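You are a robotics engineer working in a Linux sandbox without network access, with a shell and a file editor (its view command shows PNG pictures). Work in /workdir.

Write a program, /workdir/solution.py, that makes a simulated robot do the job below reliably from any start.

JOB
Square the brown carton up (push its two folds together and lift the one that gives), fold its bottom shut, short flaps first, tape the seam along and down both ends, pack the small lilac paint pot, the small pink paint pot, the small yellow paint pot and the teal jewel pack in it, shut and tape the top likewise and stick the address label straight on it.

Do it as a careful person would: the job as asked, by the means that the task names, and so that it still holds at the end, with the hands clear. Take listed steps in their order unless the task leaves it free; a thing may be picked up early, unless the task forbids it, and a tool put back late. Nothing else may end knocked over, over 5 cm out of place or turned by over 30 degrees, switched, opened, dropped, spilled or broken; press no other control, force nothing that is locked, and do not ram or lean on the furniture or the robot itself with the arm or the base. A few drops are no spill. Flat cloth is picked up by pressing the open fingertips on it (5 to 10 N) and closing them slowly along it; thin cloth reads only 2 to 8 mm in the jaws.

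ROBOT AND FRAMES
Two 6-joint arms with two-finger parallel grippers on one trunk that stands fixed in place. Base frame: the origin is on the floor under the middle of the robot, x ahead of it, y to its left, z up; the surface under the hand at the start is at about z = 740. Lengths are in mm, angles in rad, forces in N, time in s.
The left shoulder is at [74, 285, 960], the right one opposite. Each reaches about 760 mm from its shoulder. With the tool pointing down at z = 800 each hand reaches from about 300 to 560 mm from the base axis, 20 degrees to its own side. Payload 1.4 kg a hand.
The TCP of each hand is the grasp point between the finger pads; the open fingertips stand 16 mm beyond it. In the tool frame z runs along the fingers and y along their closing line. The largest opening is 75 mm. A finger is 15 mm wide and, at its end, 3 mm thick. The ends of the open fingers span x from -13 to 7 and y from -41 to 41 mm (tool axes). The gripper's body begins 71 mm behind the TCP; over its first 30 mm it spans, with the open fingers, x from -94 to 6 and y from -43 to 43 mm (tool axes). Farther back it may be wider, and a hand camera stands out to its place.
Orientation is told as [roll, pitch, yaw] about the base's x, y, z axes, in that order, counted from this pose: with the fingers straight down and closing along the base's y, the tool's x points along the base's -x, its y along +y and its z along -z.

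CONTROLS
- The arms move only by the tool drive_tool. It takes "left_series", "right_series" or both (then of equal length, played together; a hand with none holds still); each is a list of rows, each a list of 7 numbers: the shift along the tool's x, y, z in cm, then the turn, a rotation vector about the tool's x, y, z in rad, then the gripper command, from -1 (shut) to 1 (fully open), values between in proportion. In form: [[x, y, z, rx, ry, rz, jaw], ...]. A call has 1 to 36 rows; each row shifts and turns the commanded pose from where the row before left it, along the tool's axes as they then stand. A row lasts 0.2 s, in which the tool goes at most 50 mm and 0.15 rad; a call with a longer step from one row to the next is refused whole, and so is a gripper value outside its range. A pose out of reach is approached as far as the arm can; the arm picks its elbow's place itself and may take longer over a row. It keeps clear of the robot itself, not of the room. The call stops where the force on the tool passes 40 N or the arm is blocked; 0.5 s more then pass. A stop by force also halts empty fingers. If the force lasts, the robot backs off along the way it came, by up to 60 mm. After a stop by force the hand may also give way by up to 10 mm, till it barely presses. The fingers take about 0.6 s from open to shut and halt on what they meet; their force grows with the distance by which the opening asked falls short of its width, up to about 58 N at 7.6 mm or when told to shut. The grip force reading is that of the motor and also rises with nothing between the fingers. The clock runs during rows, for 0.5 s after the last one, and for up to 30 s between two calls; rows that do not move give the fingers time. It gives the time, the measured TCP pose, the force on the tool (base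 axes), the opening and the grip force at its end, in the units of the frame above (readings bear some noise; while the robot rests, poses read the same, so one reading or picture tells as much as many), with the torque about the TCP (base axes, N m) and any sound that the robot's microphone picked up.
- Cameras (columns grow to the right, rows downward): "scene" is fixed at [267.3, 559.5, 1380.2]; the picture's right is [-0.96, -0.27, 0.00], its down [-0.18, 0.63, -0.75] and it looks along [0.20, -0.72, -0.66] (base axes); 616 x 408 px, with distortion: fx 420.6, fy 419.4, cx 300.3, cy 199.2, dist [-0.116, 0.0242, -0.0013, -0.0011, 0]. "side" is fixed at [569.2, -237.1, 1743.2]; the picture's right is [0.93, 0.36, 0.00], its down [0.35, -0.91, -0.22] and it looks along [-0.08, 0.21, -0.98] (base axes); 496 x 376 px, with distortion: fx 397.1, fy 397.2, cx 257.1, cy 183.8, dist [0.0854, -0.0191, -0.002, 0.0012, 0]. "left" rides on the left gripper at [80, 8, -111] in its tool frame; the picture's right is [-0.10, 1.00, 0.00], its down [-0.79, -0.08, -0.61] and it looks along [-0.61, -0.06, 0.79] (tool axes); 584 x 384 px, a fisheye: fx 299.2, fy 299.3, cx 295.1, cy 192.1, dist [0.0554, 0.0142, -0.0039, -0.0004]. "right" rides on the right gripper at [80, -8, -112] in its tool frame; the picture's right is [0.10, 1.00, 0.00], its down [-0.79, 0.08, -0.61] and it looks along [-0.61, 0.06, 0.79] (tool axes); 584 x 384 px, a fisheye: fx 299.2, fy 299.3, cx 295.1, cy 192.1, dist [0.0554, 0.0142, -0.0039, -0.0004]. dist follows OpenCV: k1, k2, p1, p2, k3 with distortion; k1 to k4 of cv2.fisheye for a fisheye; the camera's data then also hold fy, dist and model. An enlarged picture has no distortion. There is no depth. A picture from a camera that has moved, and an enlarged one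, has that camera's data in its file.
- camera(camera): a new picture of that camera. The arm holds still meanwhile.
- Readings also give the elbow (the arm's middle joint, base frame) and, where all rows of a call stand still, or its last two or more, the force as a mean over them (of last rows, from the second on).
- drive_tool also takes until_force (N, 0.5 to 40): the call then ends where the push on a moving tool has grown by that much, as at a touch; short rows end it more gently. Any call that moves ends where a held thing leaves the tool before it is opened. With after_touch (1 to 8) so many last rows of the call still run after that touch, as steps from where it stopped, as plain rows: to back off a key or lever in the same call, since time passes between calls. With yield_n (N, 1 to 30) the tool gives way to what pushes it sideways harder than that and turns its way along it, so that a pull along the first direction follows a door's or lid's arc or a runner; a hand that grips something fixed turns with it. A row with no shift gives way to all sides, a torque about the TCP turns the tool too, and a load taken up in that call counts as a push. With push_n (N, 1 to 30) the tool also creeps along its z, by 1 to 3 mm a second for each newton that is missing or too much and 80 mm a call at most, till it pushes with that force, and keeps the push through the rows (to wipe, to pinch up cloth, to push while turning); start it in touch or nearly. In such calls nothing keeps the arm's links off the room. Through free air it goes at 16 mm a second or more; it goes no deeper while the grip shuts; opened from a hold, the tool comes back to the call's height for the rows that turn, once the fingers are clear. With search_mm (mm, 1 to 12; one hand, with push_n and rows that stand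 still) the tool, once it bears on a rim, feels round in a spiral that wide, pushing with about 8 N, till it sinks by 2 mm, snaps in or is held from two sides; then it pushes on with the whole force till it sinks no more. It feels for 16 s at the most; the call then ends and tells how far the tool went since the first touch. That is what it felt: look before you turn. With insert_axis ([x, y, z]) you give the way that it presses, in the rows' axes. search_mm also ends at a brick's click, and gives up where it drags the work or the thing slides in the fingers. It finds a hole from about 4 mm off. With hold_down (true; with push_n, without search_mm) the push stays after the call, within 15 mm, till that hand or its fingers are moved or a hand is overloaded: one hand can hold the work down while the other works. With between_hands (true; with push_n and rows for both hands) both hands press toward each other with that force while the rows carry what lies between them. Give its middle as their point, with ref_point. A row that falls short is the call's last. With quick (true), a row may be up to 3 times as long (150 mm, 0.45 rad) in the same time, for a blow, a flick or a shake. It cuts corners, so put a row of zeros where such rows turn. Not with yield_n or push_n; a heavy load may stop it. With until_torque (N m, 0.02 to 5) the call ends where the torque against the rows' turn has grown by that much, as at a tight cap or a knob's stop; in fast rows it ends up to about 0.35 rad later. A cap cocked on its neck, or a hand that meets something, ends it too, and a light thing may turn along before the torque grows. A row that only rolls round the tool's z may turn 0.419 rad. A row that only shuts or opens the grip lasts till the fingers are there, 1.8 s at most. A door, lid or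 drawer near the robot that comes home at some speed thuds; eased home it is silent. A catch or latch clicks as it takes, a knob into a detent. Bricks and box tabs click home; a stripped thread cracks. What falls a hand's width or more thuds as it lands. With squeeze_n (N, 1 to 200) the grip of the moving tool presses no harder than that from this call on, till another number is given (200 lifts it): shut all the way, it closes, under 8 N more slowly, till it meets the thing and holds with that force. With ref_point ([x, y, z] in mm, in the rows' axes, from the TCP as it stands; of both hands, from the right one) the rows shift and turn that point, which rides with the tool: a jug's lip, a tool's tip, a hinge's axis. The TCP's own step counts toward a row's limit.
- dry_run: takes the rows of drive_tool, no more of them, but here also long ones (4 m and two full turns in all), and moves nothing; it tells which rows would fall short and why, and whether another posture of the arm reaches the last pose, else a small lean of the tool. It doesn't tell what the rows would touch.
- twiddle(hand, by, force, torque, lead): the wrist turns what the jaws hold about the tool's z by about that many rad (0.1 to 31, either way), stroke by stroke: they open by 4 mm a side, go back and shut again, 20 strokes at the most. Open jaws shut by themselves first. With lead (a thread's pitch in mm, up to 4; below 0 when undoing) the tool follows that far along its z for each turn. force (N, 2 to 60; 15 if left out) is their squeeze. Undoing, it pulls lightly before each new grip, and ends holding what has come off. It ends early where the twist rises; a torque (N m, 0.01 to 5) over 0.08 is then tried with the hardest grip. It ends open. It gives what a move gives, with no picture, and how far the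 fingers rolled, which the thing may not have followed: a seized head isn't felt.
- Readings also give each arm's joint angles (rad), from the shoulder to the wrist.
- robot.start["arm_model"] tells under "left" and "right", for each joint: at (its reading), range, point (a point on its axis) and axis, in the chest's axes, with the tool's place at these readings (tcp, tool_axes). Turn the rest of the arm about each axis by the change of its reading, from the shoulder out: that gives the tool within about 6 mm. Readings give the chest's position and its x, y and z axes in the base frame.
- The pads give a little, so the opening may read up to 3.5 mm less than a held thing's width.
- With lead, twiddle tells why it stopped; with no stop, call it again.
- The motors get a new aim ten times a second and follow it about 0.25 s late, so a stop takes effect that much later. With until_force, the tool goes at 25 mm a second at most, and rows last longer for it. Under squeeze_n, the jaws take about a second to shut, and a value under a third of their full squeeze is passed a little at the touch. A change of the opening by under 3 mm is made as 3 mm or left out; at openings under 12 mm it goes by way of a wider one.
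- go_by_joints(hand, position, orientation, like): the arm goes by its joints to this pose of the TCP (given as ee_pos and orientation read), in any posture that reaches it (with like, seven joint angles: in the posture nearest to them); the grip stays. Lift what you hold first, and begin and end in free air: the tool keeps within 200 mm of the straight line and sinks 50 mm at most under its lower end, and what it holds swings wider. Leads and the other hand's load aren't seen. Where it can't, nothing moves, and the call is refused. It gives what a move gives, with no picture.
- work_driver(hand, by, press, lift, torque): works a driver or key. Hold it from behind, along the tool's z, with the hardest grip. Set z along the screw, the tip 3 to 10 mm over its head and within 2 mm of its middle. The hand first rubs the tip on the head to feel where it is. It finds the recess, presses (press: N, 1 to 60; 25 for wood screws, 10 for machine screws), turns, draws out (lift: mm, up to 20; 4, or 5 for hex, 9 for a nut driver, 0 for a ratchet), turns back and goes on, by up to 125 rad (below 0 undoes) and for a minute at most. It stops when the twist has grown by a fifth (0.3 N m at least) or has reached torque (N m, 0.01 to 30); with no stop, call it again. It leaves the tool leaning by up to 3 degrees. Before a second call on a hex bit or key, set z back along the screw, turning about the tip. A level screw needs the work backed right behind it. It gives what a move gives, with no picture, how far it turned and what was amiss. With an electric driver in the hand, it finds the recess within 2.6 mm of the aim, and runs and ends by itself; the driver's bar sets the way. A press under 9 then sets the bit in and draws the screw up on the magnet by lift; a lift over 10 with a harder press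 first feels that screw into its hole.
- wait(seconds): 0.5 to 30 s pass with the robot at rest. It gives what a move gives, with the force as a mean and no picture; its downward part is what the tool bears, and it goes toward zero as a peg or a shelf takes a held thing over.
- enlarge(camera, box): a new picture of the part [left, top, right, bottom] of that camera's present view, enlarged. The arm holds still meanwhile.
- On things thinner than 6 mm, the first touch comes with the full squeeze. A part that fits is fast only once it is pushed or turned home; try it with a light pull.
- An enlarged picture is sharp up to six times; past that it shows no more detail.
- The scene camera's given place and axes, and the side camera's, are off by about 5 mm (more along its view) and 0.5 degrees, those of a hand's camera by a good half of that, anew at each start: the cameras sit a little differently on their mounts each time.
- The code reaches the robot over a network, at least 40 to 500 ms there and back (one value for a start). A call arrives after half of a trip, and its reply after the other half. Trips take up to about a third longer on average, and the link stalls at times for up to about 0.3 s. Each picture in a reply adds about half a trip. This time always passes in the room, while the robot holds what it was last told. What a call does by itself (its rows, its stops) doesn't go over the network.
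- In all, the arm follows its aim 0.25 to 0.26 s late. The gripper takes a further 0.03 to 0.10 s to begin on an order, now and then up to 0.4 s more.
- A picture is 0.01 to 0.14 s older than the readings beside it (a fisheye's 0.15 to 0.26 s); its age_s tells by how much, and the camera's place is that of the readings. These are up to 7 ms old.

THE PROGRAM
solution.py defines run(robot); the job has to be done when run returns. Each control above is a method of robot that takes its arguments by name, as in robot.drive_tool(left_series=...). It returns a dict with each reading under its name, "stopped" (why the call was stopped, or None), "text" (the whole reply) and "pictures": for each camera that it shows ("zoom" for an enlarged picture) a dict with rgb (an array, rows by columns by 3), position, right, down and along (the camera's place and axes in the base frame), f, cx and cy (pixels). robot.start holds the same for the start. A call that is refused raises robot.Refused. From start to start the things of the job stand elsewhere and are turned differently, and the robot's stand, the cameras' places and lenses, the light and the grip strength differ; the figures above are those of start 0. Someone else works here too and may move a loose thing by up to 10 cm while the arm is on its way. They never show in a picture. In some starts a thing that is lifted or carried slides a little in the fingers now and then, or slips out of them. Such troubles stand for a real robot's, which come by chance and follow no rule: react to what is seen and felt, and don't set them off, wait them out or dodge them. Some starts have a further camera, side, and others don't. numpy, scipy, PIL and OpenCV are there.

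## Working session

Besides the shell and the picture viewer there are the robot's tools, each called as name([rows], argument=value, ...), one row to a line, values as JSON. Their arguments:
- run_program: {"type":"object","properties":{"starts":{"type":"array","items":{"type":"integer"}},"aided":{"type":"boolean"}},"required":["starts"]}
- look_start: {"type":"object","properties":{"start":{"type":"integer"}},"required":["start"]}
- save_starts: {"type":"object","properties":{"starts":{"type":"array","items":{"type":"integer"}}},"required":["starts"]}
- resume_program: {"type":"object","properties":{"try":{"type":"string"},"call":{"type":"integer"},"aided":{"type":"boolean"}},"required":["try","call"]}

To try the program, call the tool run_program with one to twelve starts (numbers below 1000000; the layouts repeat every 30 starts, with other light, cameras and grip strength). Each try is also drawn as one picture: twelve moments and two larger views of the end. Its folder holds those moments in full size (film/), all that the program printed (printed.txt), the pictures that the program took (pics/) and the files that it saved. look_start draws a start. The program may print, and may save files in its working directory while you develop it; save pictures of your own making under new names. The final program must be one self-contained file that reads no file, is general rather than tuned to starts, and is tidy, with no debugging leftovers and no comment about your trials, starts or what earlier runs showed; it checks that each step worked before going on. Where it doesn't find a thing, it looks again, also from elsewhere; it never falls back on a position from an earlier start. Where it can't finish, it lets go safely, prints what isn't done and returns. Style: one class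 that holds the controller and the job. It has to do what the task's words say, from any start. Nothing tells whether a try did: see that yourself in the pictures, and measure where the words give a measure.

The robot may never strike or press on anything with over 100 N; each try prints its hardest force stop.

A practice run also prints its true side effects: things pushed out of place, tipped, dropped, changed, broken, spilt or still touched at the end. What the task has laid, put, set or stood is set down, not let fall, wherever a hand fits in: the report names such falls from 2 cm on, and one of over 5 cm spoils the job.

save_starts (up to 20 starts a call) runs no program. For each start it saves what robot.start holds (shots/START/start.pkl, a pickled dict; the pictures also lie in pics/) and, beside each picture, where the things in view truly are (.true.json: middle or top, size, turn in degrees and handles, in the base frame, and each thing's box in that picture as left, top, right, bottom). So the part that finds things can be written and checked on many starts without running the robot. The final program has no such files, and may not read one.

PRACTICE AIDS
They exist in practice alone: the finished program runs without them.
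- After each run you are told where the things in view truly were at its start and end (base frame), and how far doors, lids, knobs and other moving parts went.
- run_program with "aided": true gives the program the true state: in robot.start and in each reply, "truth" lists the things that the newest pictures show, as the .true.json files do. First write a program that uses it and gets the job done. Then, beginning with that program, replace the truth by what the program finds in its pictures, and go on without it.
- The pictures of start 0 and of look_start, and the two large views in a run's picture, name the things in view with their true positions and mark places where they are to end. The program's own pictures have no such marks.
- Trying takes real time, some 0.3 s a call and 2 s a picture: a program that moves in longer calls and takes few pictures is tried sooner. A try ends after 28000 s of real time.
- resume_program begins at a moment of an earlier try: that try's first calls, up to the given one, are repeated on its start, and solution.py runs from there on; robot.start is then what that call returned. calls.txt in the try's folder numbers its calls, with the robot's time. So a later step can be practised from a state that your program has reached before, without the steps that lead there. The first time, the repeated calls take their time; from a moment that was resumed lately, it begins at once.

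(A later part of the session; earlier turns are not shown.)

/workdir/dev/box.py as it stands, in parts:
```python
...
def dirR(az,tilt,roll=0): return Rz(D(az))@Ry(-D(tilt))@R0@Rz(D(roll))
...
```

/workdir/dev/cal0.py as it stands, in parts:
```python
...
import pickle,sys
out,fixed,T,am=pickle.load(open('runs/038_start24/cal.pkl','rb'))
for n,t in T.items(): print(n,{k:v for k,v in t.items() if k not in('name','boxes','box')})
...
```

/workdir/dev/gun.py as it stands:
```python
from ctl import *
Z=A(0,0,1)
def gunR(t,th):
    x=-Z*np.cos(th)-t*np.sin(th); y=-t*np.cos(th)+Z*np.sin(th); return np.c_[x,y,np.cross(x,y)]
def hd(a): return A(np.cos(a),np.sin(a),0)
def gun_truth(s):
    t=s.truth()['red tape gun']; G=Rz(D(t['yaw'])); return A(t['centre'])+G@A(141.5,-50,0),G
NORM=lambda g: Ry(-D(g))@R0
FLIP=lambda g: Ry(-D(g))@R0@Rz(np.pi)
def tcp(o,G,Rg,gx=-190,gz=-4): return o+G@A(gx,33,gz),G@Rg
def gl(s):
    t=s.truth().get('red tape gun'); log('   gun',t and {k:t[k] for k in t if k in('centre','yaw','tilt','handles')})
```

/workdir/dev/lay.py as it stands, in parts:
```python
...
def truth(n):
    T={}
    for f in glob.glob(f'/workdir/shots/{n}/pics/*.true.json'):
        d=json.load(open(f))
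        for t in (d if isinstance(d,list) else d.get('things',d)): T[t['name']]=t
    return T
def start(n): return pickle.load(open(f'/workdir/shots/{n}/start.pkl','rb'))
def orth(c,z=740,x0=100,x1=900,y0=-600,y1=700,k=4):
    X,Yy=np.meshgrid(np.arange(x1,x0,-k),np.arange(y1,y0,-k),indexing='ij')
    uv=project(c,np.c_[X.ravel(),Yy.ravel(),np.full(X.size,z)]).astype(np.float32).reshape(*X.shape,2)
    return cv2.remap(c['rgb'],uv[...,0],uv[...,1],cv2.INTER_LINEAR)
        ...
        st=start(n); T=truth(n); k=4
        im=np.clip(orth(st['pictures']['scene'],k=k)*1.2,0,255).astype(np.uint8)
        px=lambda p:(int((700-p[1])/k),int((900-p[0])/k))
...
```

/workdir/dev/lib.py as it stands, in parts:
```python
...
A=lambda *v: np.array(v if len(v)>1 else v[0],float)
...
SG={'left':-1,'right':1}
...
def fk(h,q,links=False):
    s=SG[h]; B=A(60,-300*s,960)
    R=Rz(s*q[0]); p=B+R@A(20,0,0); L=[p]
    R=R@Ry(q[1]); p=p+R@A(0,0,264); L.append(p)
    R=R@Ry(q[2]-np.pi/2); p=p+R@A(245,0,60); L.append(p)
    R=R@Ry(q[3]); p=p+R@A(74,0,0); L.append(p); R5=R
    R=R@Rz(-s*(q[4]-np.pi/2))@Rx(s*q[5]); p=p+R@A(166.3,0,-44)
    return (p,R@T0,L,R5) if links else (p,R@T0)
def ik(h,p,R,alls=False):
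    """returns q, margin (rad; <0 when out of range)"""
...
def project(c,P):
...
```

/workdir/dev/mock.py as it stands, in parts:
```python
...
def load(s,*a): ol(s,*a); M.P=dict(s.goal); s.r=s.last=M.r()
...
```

View /workdir/v/a.png

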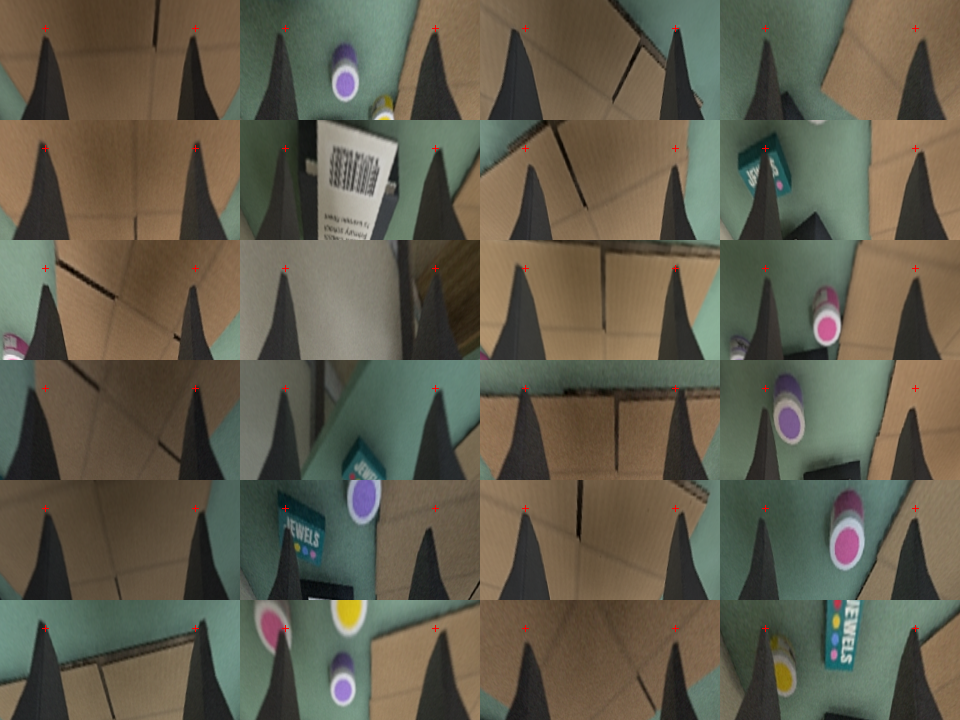

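```bash
cd /workdir; python3 dev/lay.py | cut -c1-90
```

```text
0 [452.0, 99.0] -92.0 None True [ 267.3  559.5 1380.2]
1 [515.0, 31.0] -119.0 ([392.0, 268.0], 14.0) True [ 678.3  340.9 1637.1]
2 [393.0, 5.0] -90.0 None True [ 575.   446.2 1391. ]
3 [462.0, 19.0] -74.0 None True [ 502.7  352.9 1615.4]
4 [438.0, 133.0] -25.0 None True [ 187.3  708.6 1439.5]
5 [497.0, 46.0] -98.0 None True [ 579.3  440.9 1596.7]
6 [415.0, 189.0] -31.0 ([274.0, 373.0], 53.0) True [ 316.7  761.8 1934.4]
7 [493.0, 55.0] -90.0 None True [ 351.   542.  1466.7]
8 [425.0, 34.0] -79.0 None True [ 308.9  837.9 1778.1]
9 [451.0, -1.0] -104.0 None True [ 624.4  536.6 1407.9]
10 [524.0, 26.0] -82.0 ([537.0, 264.0], 10.0) True [ 490.2  397.6 1620.2]
11 [382.0, 15.0] -53.0 None True [ 735.   453.7 1525.7]Traceback (most recent call last):
  File "/workdir/dev/lay.py", line 24, in <module>
    t=T['brown carton']; rect(A(t['centre'])+Rz(D(t['yaw']))@A(75,0,0),t['yaw'],370,252,(255,255,0))
      ~^^^^^^^^^^^^^^^^
KeyError: 'brown carton'
```

View /workdir/v/a.png

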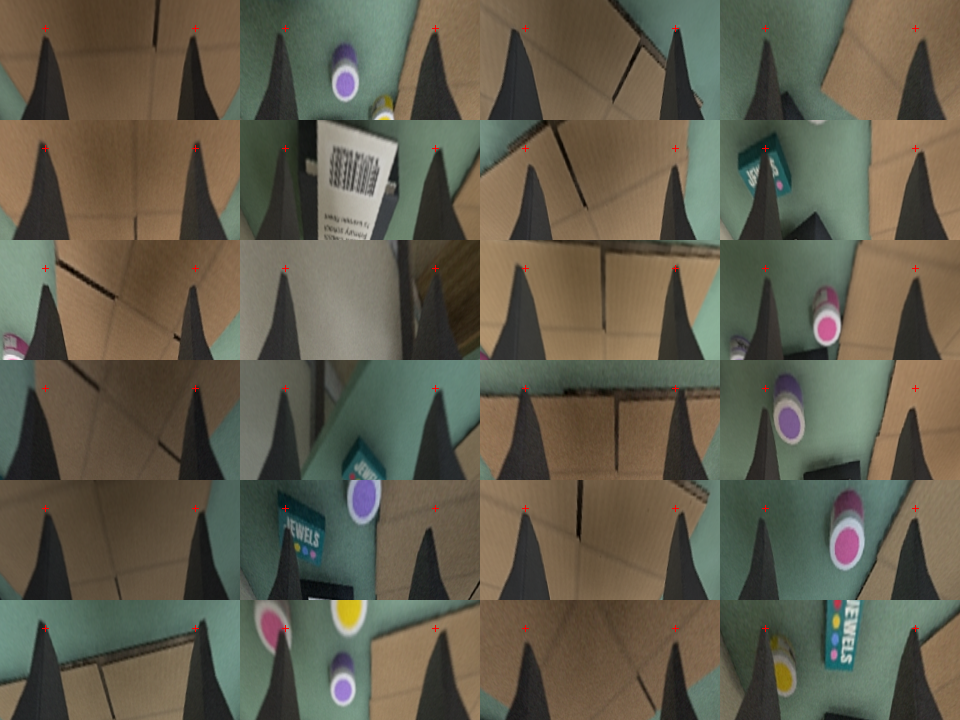

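```bash
cd /workdir; cat > dev/t.py <<'E'
from lay import *
ims=[]
for n in range(30):
    st=start(n); k=5
    im=np.clip(orth(st['pictures']['scene'],k=k,x0=100,x1=1100,y0=-600,y1=800)*1.25,0,255).astype(np.uint8)
    px=lambda p:(int((800-p[1])/k),int((1100-p[0])/k))
    for p in ((160,300),(160,-300),(400,0)): cv2.drawMarker(im,px(p),(255,0,0),cv2.MARKER_CROSS,8)
    cv2.putText(im,str(n),(3,14),0,.55,(255,255,0),2); ims.append(im)
cv2.imwrite('v/a.png',np.vstack([np.hstack(ims[i:i+5]) for i in range(0,30,5)])[:,:,::-1])
print([len(truth(n)) for n in range(30)]); print(open('shots/0/pics/000_scene.true.json').read()[:600])
E
python3 dev/t.py
```

```text
[16, 16, 16, 16, 16, 16, 16, 16, 16, 16, 16, 16, 16, 16, 16, 16, 16, 16, 16, 16, 16, 16, 16, 16, 16, 16, 16, 16, 16, 16]
{"time_s": 0.0, "things": [{"name": "brown carton", "centre": [452.0, 99.0, 742.0], "size": [220.0, 101.0, 4.0], "yaw": -92.0, "tilt": 0, "foot_top_z": [740.0, 743.0], "box": [226, 321, 283, 339]}, {"name": "small lilac paint pot", "centre": [462.0, -262.0, 759.0], "size": [45.0, 45.0, 38.0], "yaw": 104.0, "tilt": 0, "foot_top_z": [740.0, 778.0], "box": [308, 154, 326, 176]}, {"name": "brown carton inside", "top": [407.0, 101.0, 818.0], "size": [208.0, 138.0], "yaw": -92.0}, {"name": "small pink paint pot", "centre": [363.0, -410.0, 759.0], "size": [45.0, 45.0, 38.0], "yaw": 37.0, "tilt": 0, "
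```

View /workdir/v/a.png

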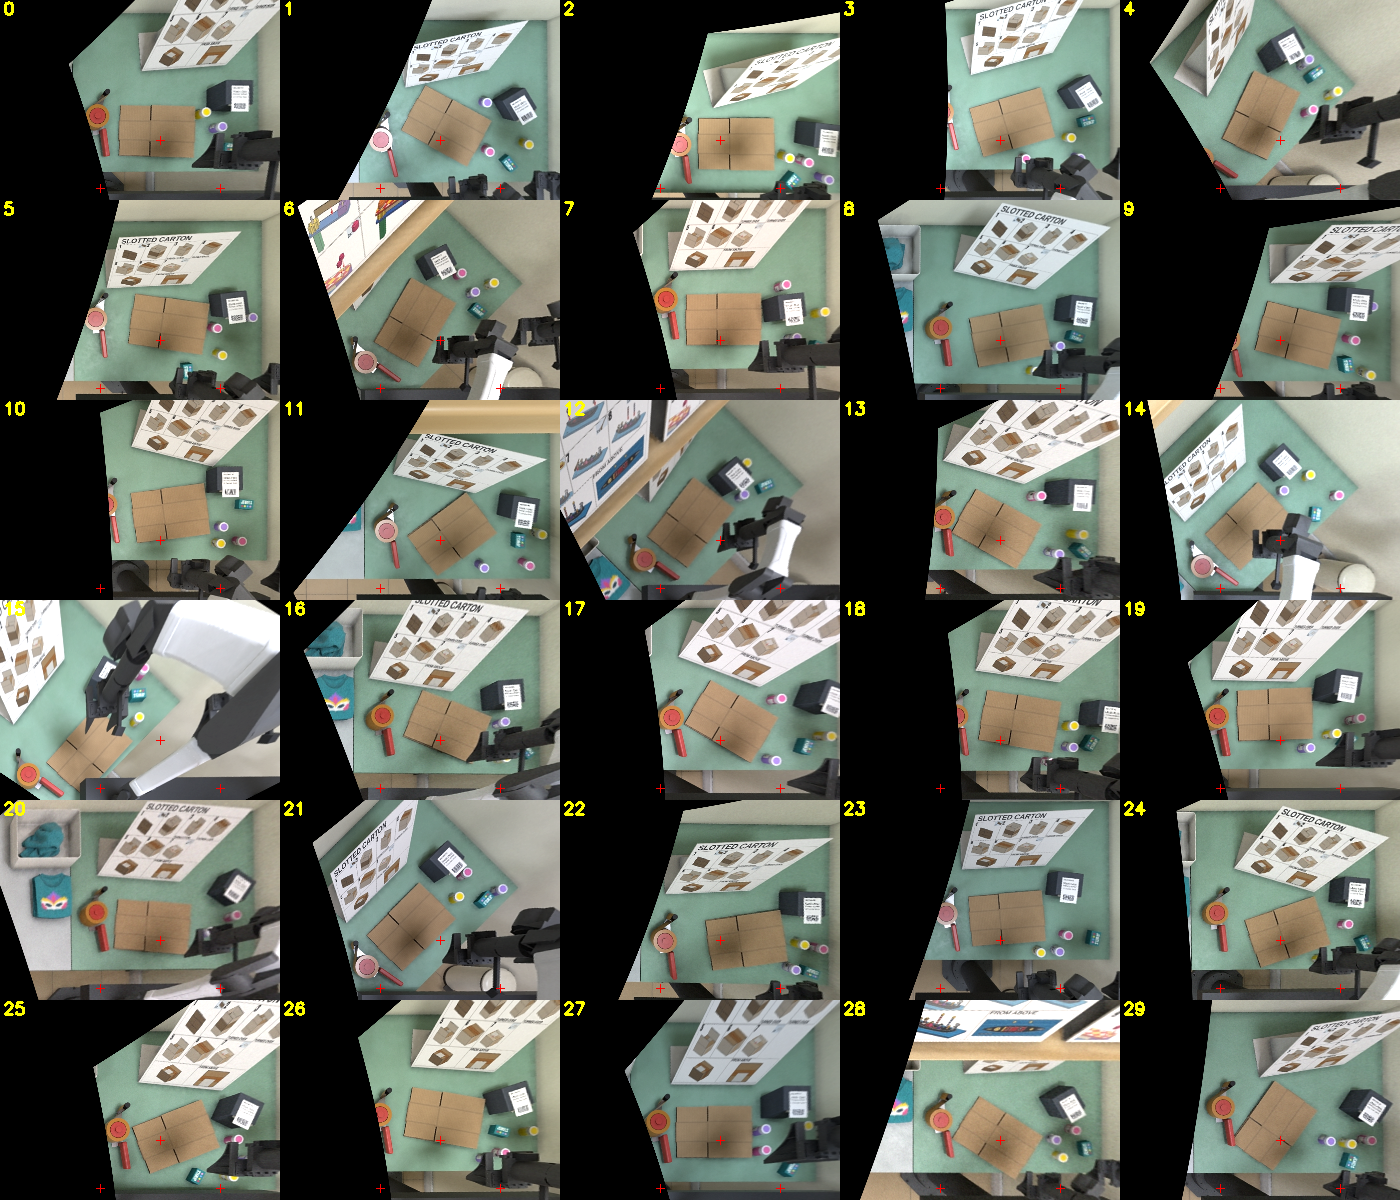

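```bash
cd /workdir; cat > dev/t.py <<'E'
from box import *
rng=np.random.default_rng(3); res={}
BODY=A([(100,0,-123),(-95,46,-60),(-95,-46,-60),(-95,0,-115),(0,70,-50),(0,-70,-50),(0,41,16),(0,-41,16),(-130,0,-180),(40,0,-180),(-44,85,-180),(-44,-85,-180)])
for h in H:
    sg=-SG[h]; P=[]
    while len(P)<700:
        p=A(rng.uniform(220,540),sg*rng.uniform(70,380),rng.uniform(880,1080)); R=dirR(sg*rng.uniform(-90,50),rng.uniform(0,85),rng.uniform(-115,115))
        q,m=ik(h,p,R)
        if m<.15: continue
        v=R.T@(A(720,140,830)-p)-A(80,0,-111); al=A(-.61,0,.79); dn=A(-.79,0,-.61); B=p+BODY@R.T; L=fk(h,q,True)[2]
        if abs(np.arctan2(v[1],v@al))<.4 and -.36<np.arctan2(v@dn,v@al)<-.05 and B[:,2].min()>865 and (sg*B[:,1]).min()>45 and (sg*B[:,1]).max()<480 and B[:,0].min()>150 and q[1]>-.5: P.append(q)
    P=A(P); W=A(1.3,2,1.5,1,1.3,.8); best=None
    for t in range(200):
        S=[rng.integers(len(P))]
        while len(S)<8: S.append(int(np.argmax(np.min([np.linalg.norm((P-P[i])*W,axis=1) for i in S],0))))
        sc=np.linalg.slogdet(np.cov((P[S]*W).T)+.02*np.eye(6))[1]
        if best is None or sc>best[0]: best=(sc,S)
    Q=P[best[1]]; q0=A(0.2,0,1.7,1.3,1.57,0)
    o=min(itertools.permutations(range(8)),key=lambda o:sum(np.abs(a-b).max() for a,b in zip([q0,*Q[list(o)]],[*Q[list(o)],q0])))
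    res[h]=np.round(Q[list(o)],2); print(h,res[h].tolist()); print([np.round(fk(h,q)[0]).astype(int).tolist() for q in res[h]])
    qs=np.vstack([np.linspace(a,b,10) for a,b in zip(res[h],res[h][1:])]); B=np.vstack([p+BODY@R.T for p,R in (fk(h,q) for q in qs)]); print(B.min(0),B.max(0))
E
cd v; time python3 ../dev/t.py; cat ../dev/mock.py ../dev/last.sh
```

```text
left [[-0.41, -0.43, 2.53, 0.67, 0.66, -0.94], [-0.28, 0.81, 1.29, 0.96, 0.31, -0.84], [0.18, 0.41, 2.66, -1.34, 1.64, -1.84], [0.65, -0.37, 2.29, 0.6, 2.1, -1.39], [0.43, 0.52, 1.35, 0.71, 2.29, -0.28], [-0.15, 0.57, 2.24, -0.96, 0.66, 1.5], [0.74, -0.3, 2.6, 0.19, 2.13, 1.3], [-0.17, -0.12, 1.73, 1.08, 1.18, 0.99]]
[[289, 280, 929], [520, 278, 912], [501, 274, 936], [359, 225, 1015], [536, 212, 990], [513, 208, 928], [316, 137, 898], [379, 256, 1070]]
[157.1  44.6 788.3] [ 611.3  477.2 1264.3]
right [[-0.17, 0.23, 2.06, 0.7, 0.53, 0.36], [0.07, 0.01, 2.75, -0.88, 0.53, 1.69], [0.59, -0.4, 2.08, 0.74, 1.48, 1.54], [0.0, 1.0, 0.95, 1.09, 0.37, 0.18], [0.83, -0.01, 2.78, -0.66, 2.13, -1.55], [-0.43, -0.14, 2.86, -0.68, 0.49, -1.89], [-0.12, -0.2, 1.81, 1.11, 1.12, -1.8], [0.4, 0.47, 1.1, 0.95, 1.68, -0.52]]
[[367, -199, 952], [334, -115, 987], [295, -72, 1058], [522, -142, 937], [373, -144, 918], [398, -315, 949], [385, -305, 1052], [528, -145, 1041]]
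[ 170.2 -475.5  817.3] [ 644.6  -20.9 1259.1]
"""python3 dev/mock.py : run solution.py on an ideal robot; truth from solution.MOCK"""
import sys,os,runpy; sys.path.insert(0,'/workdir/dev'); os.makedirs('/tmp/mock',exist_ok=True); os.chdir('/tmp/mock'); open('log.txt','w')
from lib import *
import ctl,pickle
G=runpy.run_path('/workdir/solution.py')
class Mock:
    def __init__(m):
        m.start=pickle.load(open('/workdir/shots/24/start.pkl','rb')); m.t=0
        m.P={h:(A(m.start[h+'_ee_pos']),rpy2R(m.start[h+'_orientation'])) for h in SG}; m.start['truth']=G.get('MOCK',[])
    def r(m):
        r=dict(m.start,text='',stopped=None,t=m.t); r['pictures']=dict(r['pictures'],zoom=r['pictures']['scene'])
        for h in SG: r[h+'_ee_pos']=m.P[h][0].tolist(); r[h+'_orientation']=R2rpy(m.P[h][1]).tolist(); r[h+'_width']=21.8
        return r
    def drive_tool(m,**k):
        for h in SG:
            if h+'_series' in k: m.P[h]=m.c.pending[h]; n=len(k[h+'_series'])
        m.t+=.2*n+.8; return m.r()
    def __getattr__(m,n): return lambda **k: m.r()
M=Mock(); oc=ctl.Ctl.call; op=ctl.Ctl.play; ol=ctl.Ctl.load
def play(s,C,**k): M.c=s; s.pending={h:C[h][-1][3] for h in C}; return op(s,C,**k)
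def load(s,*a): ol(s,*a); M.P=dict(s.goal); s.r=s.last=M.r()
ctl.Ctl.play=play; ctl.Ctl.load=load; ctl.Ctl.save=lambda s,n='':None
try: G['run'](M)
except Exception as e:
    import traceback; print([ (f.lineno) for f in traceback.extract_tb(e.__traceback__) if 'solution' in f.filename],repr(e))
print(''.join(l for l in open('log.txt') if l.startswith('!!')),'sim time',round(M.t))
d=$(ls -d /workdir/runs/* | tail -1); echo $d; cut -c1-${2:-170} $d/log.txt | tail -${1:-40}
real	0m5.208s
user	0m5.354s
sys	0m0.048s
```

```bash
cd /workdir; cat > dev/t2.py <<'E'
from lib import *
import pickle
out,fixed,T,am=pickle.load(open('runs/038_start24/cal.pkl','rb')); C,Rc,P,cov=pickle.load(open('v/ba24.pkl','rb'))
ims=[]
for i in (21,22,16,26,27,54):
    c=dict(out[i]['cam'],position=C[i],right=Rc[i][:,0],down=Rc[i][:,1],along=Rc[i][:,2])
    y,z=np.meshgrid(np.arange(900,-700,-4.),np.arange(1700,700,-4.)); uv=project(c,np.c_[np.full(y.size,800),y.ravel(),z.ravel()]).astype(np.float32).reshape(*y.shape,2)
    im=cv2.remap(c['rgb'],uv[...,0],uv[...,1],cv2.INTER_LINEAR)
    for zz in range(800,1700,100): cv2.putText(im,str(zz),(0,(1700-zz)//4),0,.3,(255,0,0)); cv2.line(im,(25,(1700-zz)//4),(35,(1700-zz)//4),(255,0,0))
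    cv2.putText(im,str(C[i].astype(int)),(100,12),0,.45,(255,255,0)); ims.append(im)
cv2.imwrite('v/a.png',np.vstack([np.hstack(ims[:3]),np.hstack(ims[3:])])[:,:,::-1])
E
python3 dev/t2.py
```

```text
(no output)
```

View /workdir/v/a.png

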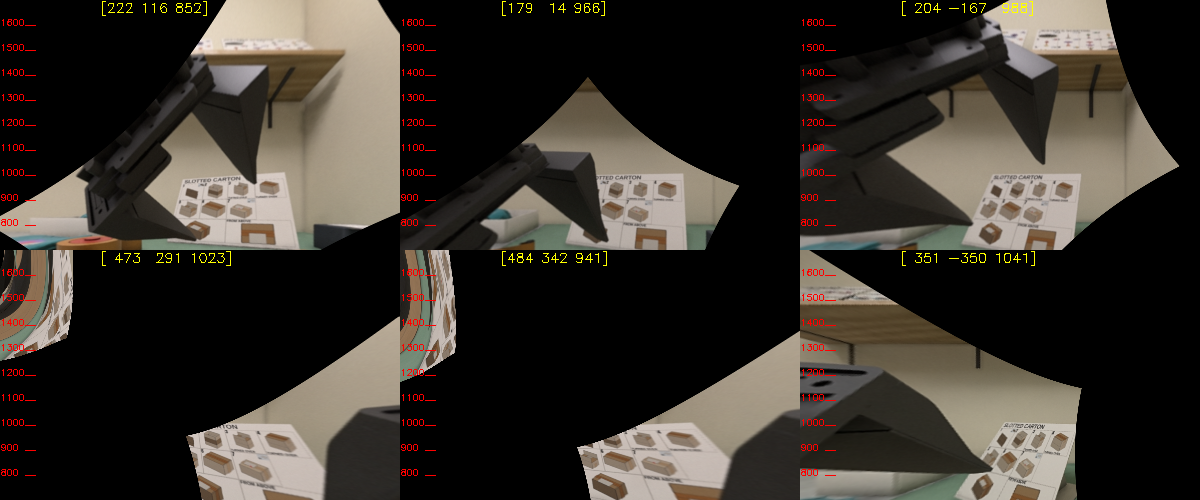

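```bash
cd /workdir; python3 - <<'E'
s=open('dev/t.py').read()
s=s.replace("o=min(itertools.permutations(range(8)),key=lambda o:sum(np.abs(a-b).max() for a,b in zip([q0,*Q[list(o)]],[*Q[list(o)],q0])))",
"""N=np.vstack([Q,q0]); cost=lambda a,b:np.abs(a-b).max()+.1*max(0,865-min((p+BODY@R.T)[:,2].min() for p,R in(fk(h,q) for q in np.linspace(a,b,12))))
    Cm=A([[cost(a,b) for a in N] for b in N]); o=min(itertools.permutations(range(8)),key=lambda o:Cm[(8,*o),(*o,8)].sum())""")
open('dev/t.py','w').write(s)
E
cd v; python3 ../dev/t.py
```

```text
left [[0.43, 0.52, 1.35, 0.71, 2.29, -0.28], [0.65, -0.37, 2.29, 0.6, 2.1, -1.39], [0.18, 0.41, 2.66, -1.34, 1.64, -1.84], [-0.17, -0.12, 1.73, 1.08, 1.18, 0.99], [0.74, -0.3, 2.6, 0.19, 2.13, 1.3], [-0.15, 0.57, 2.24, -0.96, 0.66, 1.5], [-0.41, -0.43, 2.53, 0.67, 0.66, -0.94], [-0.28, 0.81, 1.29, 0.96, 0.31, -0.84]]
[[536, 212, 990], [359, 225, 1015], [501, 274, 936], [379, 256, 1070], [316, 137, 898], [513, 208, 928], [289, 280, 929], [520, 278, 912]]
[157.1  44.6 862.4] [ 597.1  477.2 1264.3]
right [[-0.17, 0.23, 2.06, 0.7, 0.53, 0.36], [0.07, 0.01, 2.75, -0.88, 0.53, 1.69], [0.59, -0.4, 2.08, 0.74, 1.48, 1.54], [0.0, 1.0, 0.95, 1.09, 0.37, 0.18], [-0.43, -0.14, 2.86, -0.68, 0.49, -1.89], [0.83, -0.01, 2.78, -0.66, 2.13, -1.55], [-0.12, -0.2, 1.81, 1.11, 1.12, -1.8], [0.4, 0.47, 1.1, 0.95, 1.68, -0.52]]
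[[367, -199, 952], [334, -115, 987], [295, -72, 1058], [522, -142, 937], [398, -315, 949], [373, -144, 918], [385, -305, 1052], [528, -145, 1041]]
[ 170.2 -469.8  861.5] [ 644.6  -20.9 1259.1]
```

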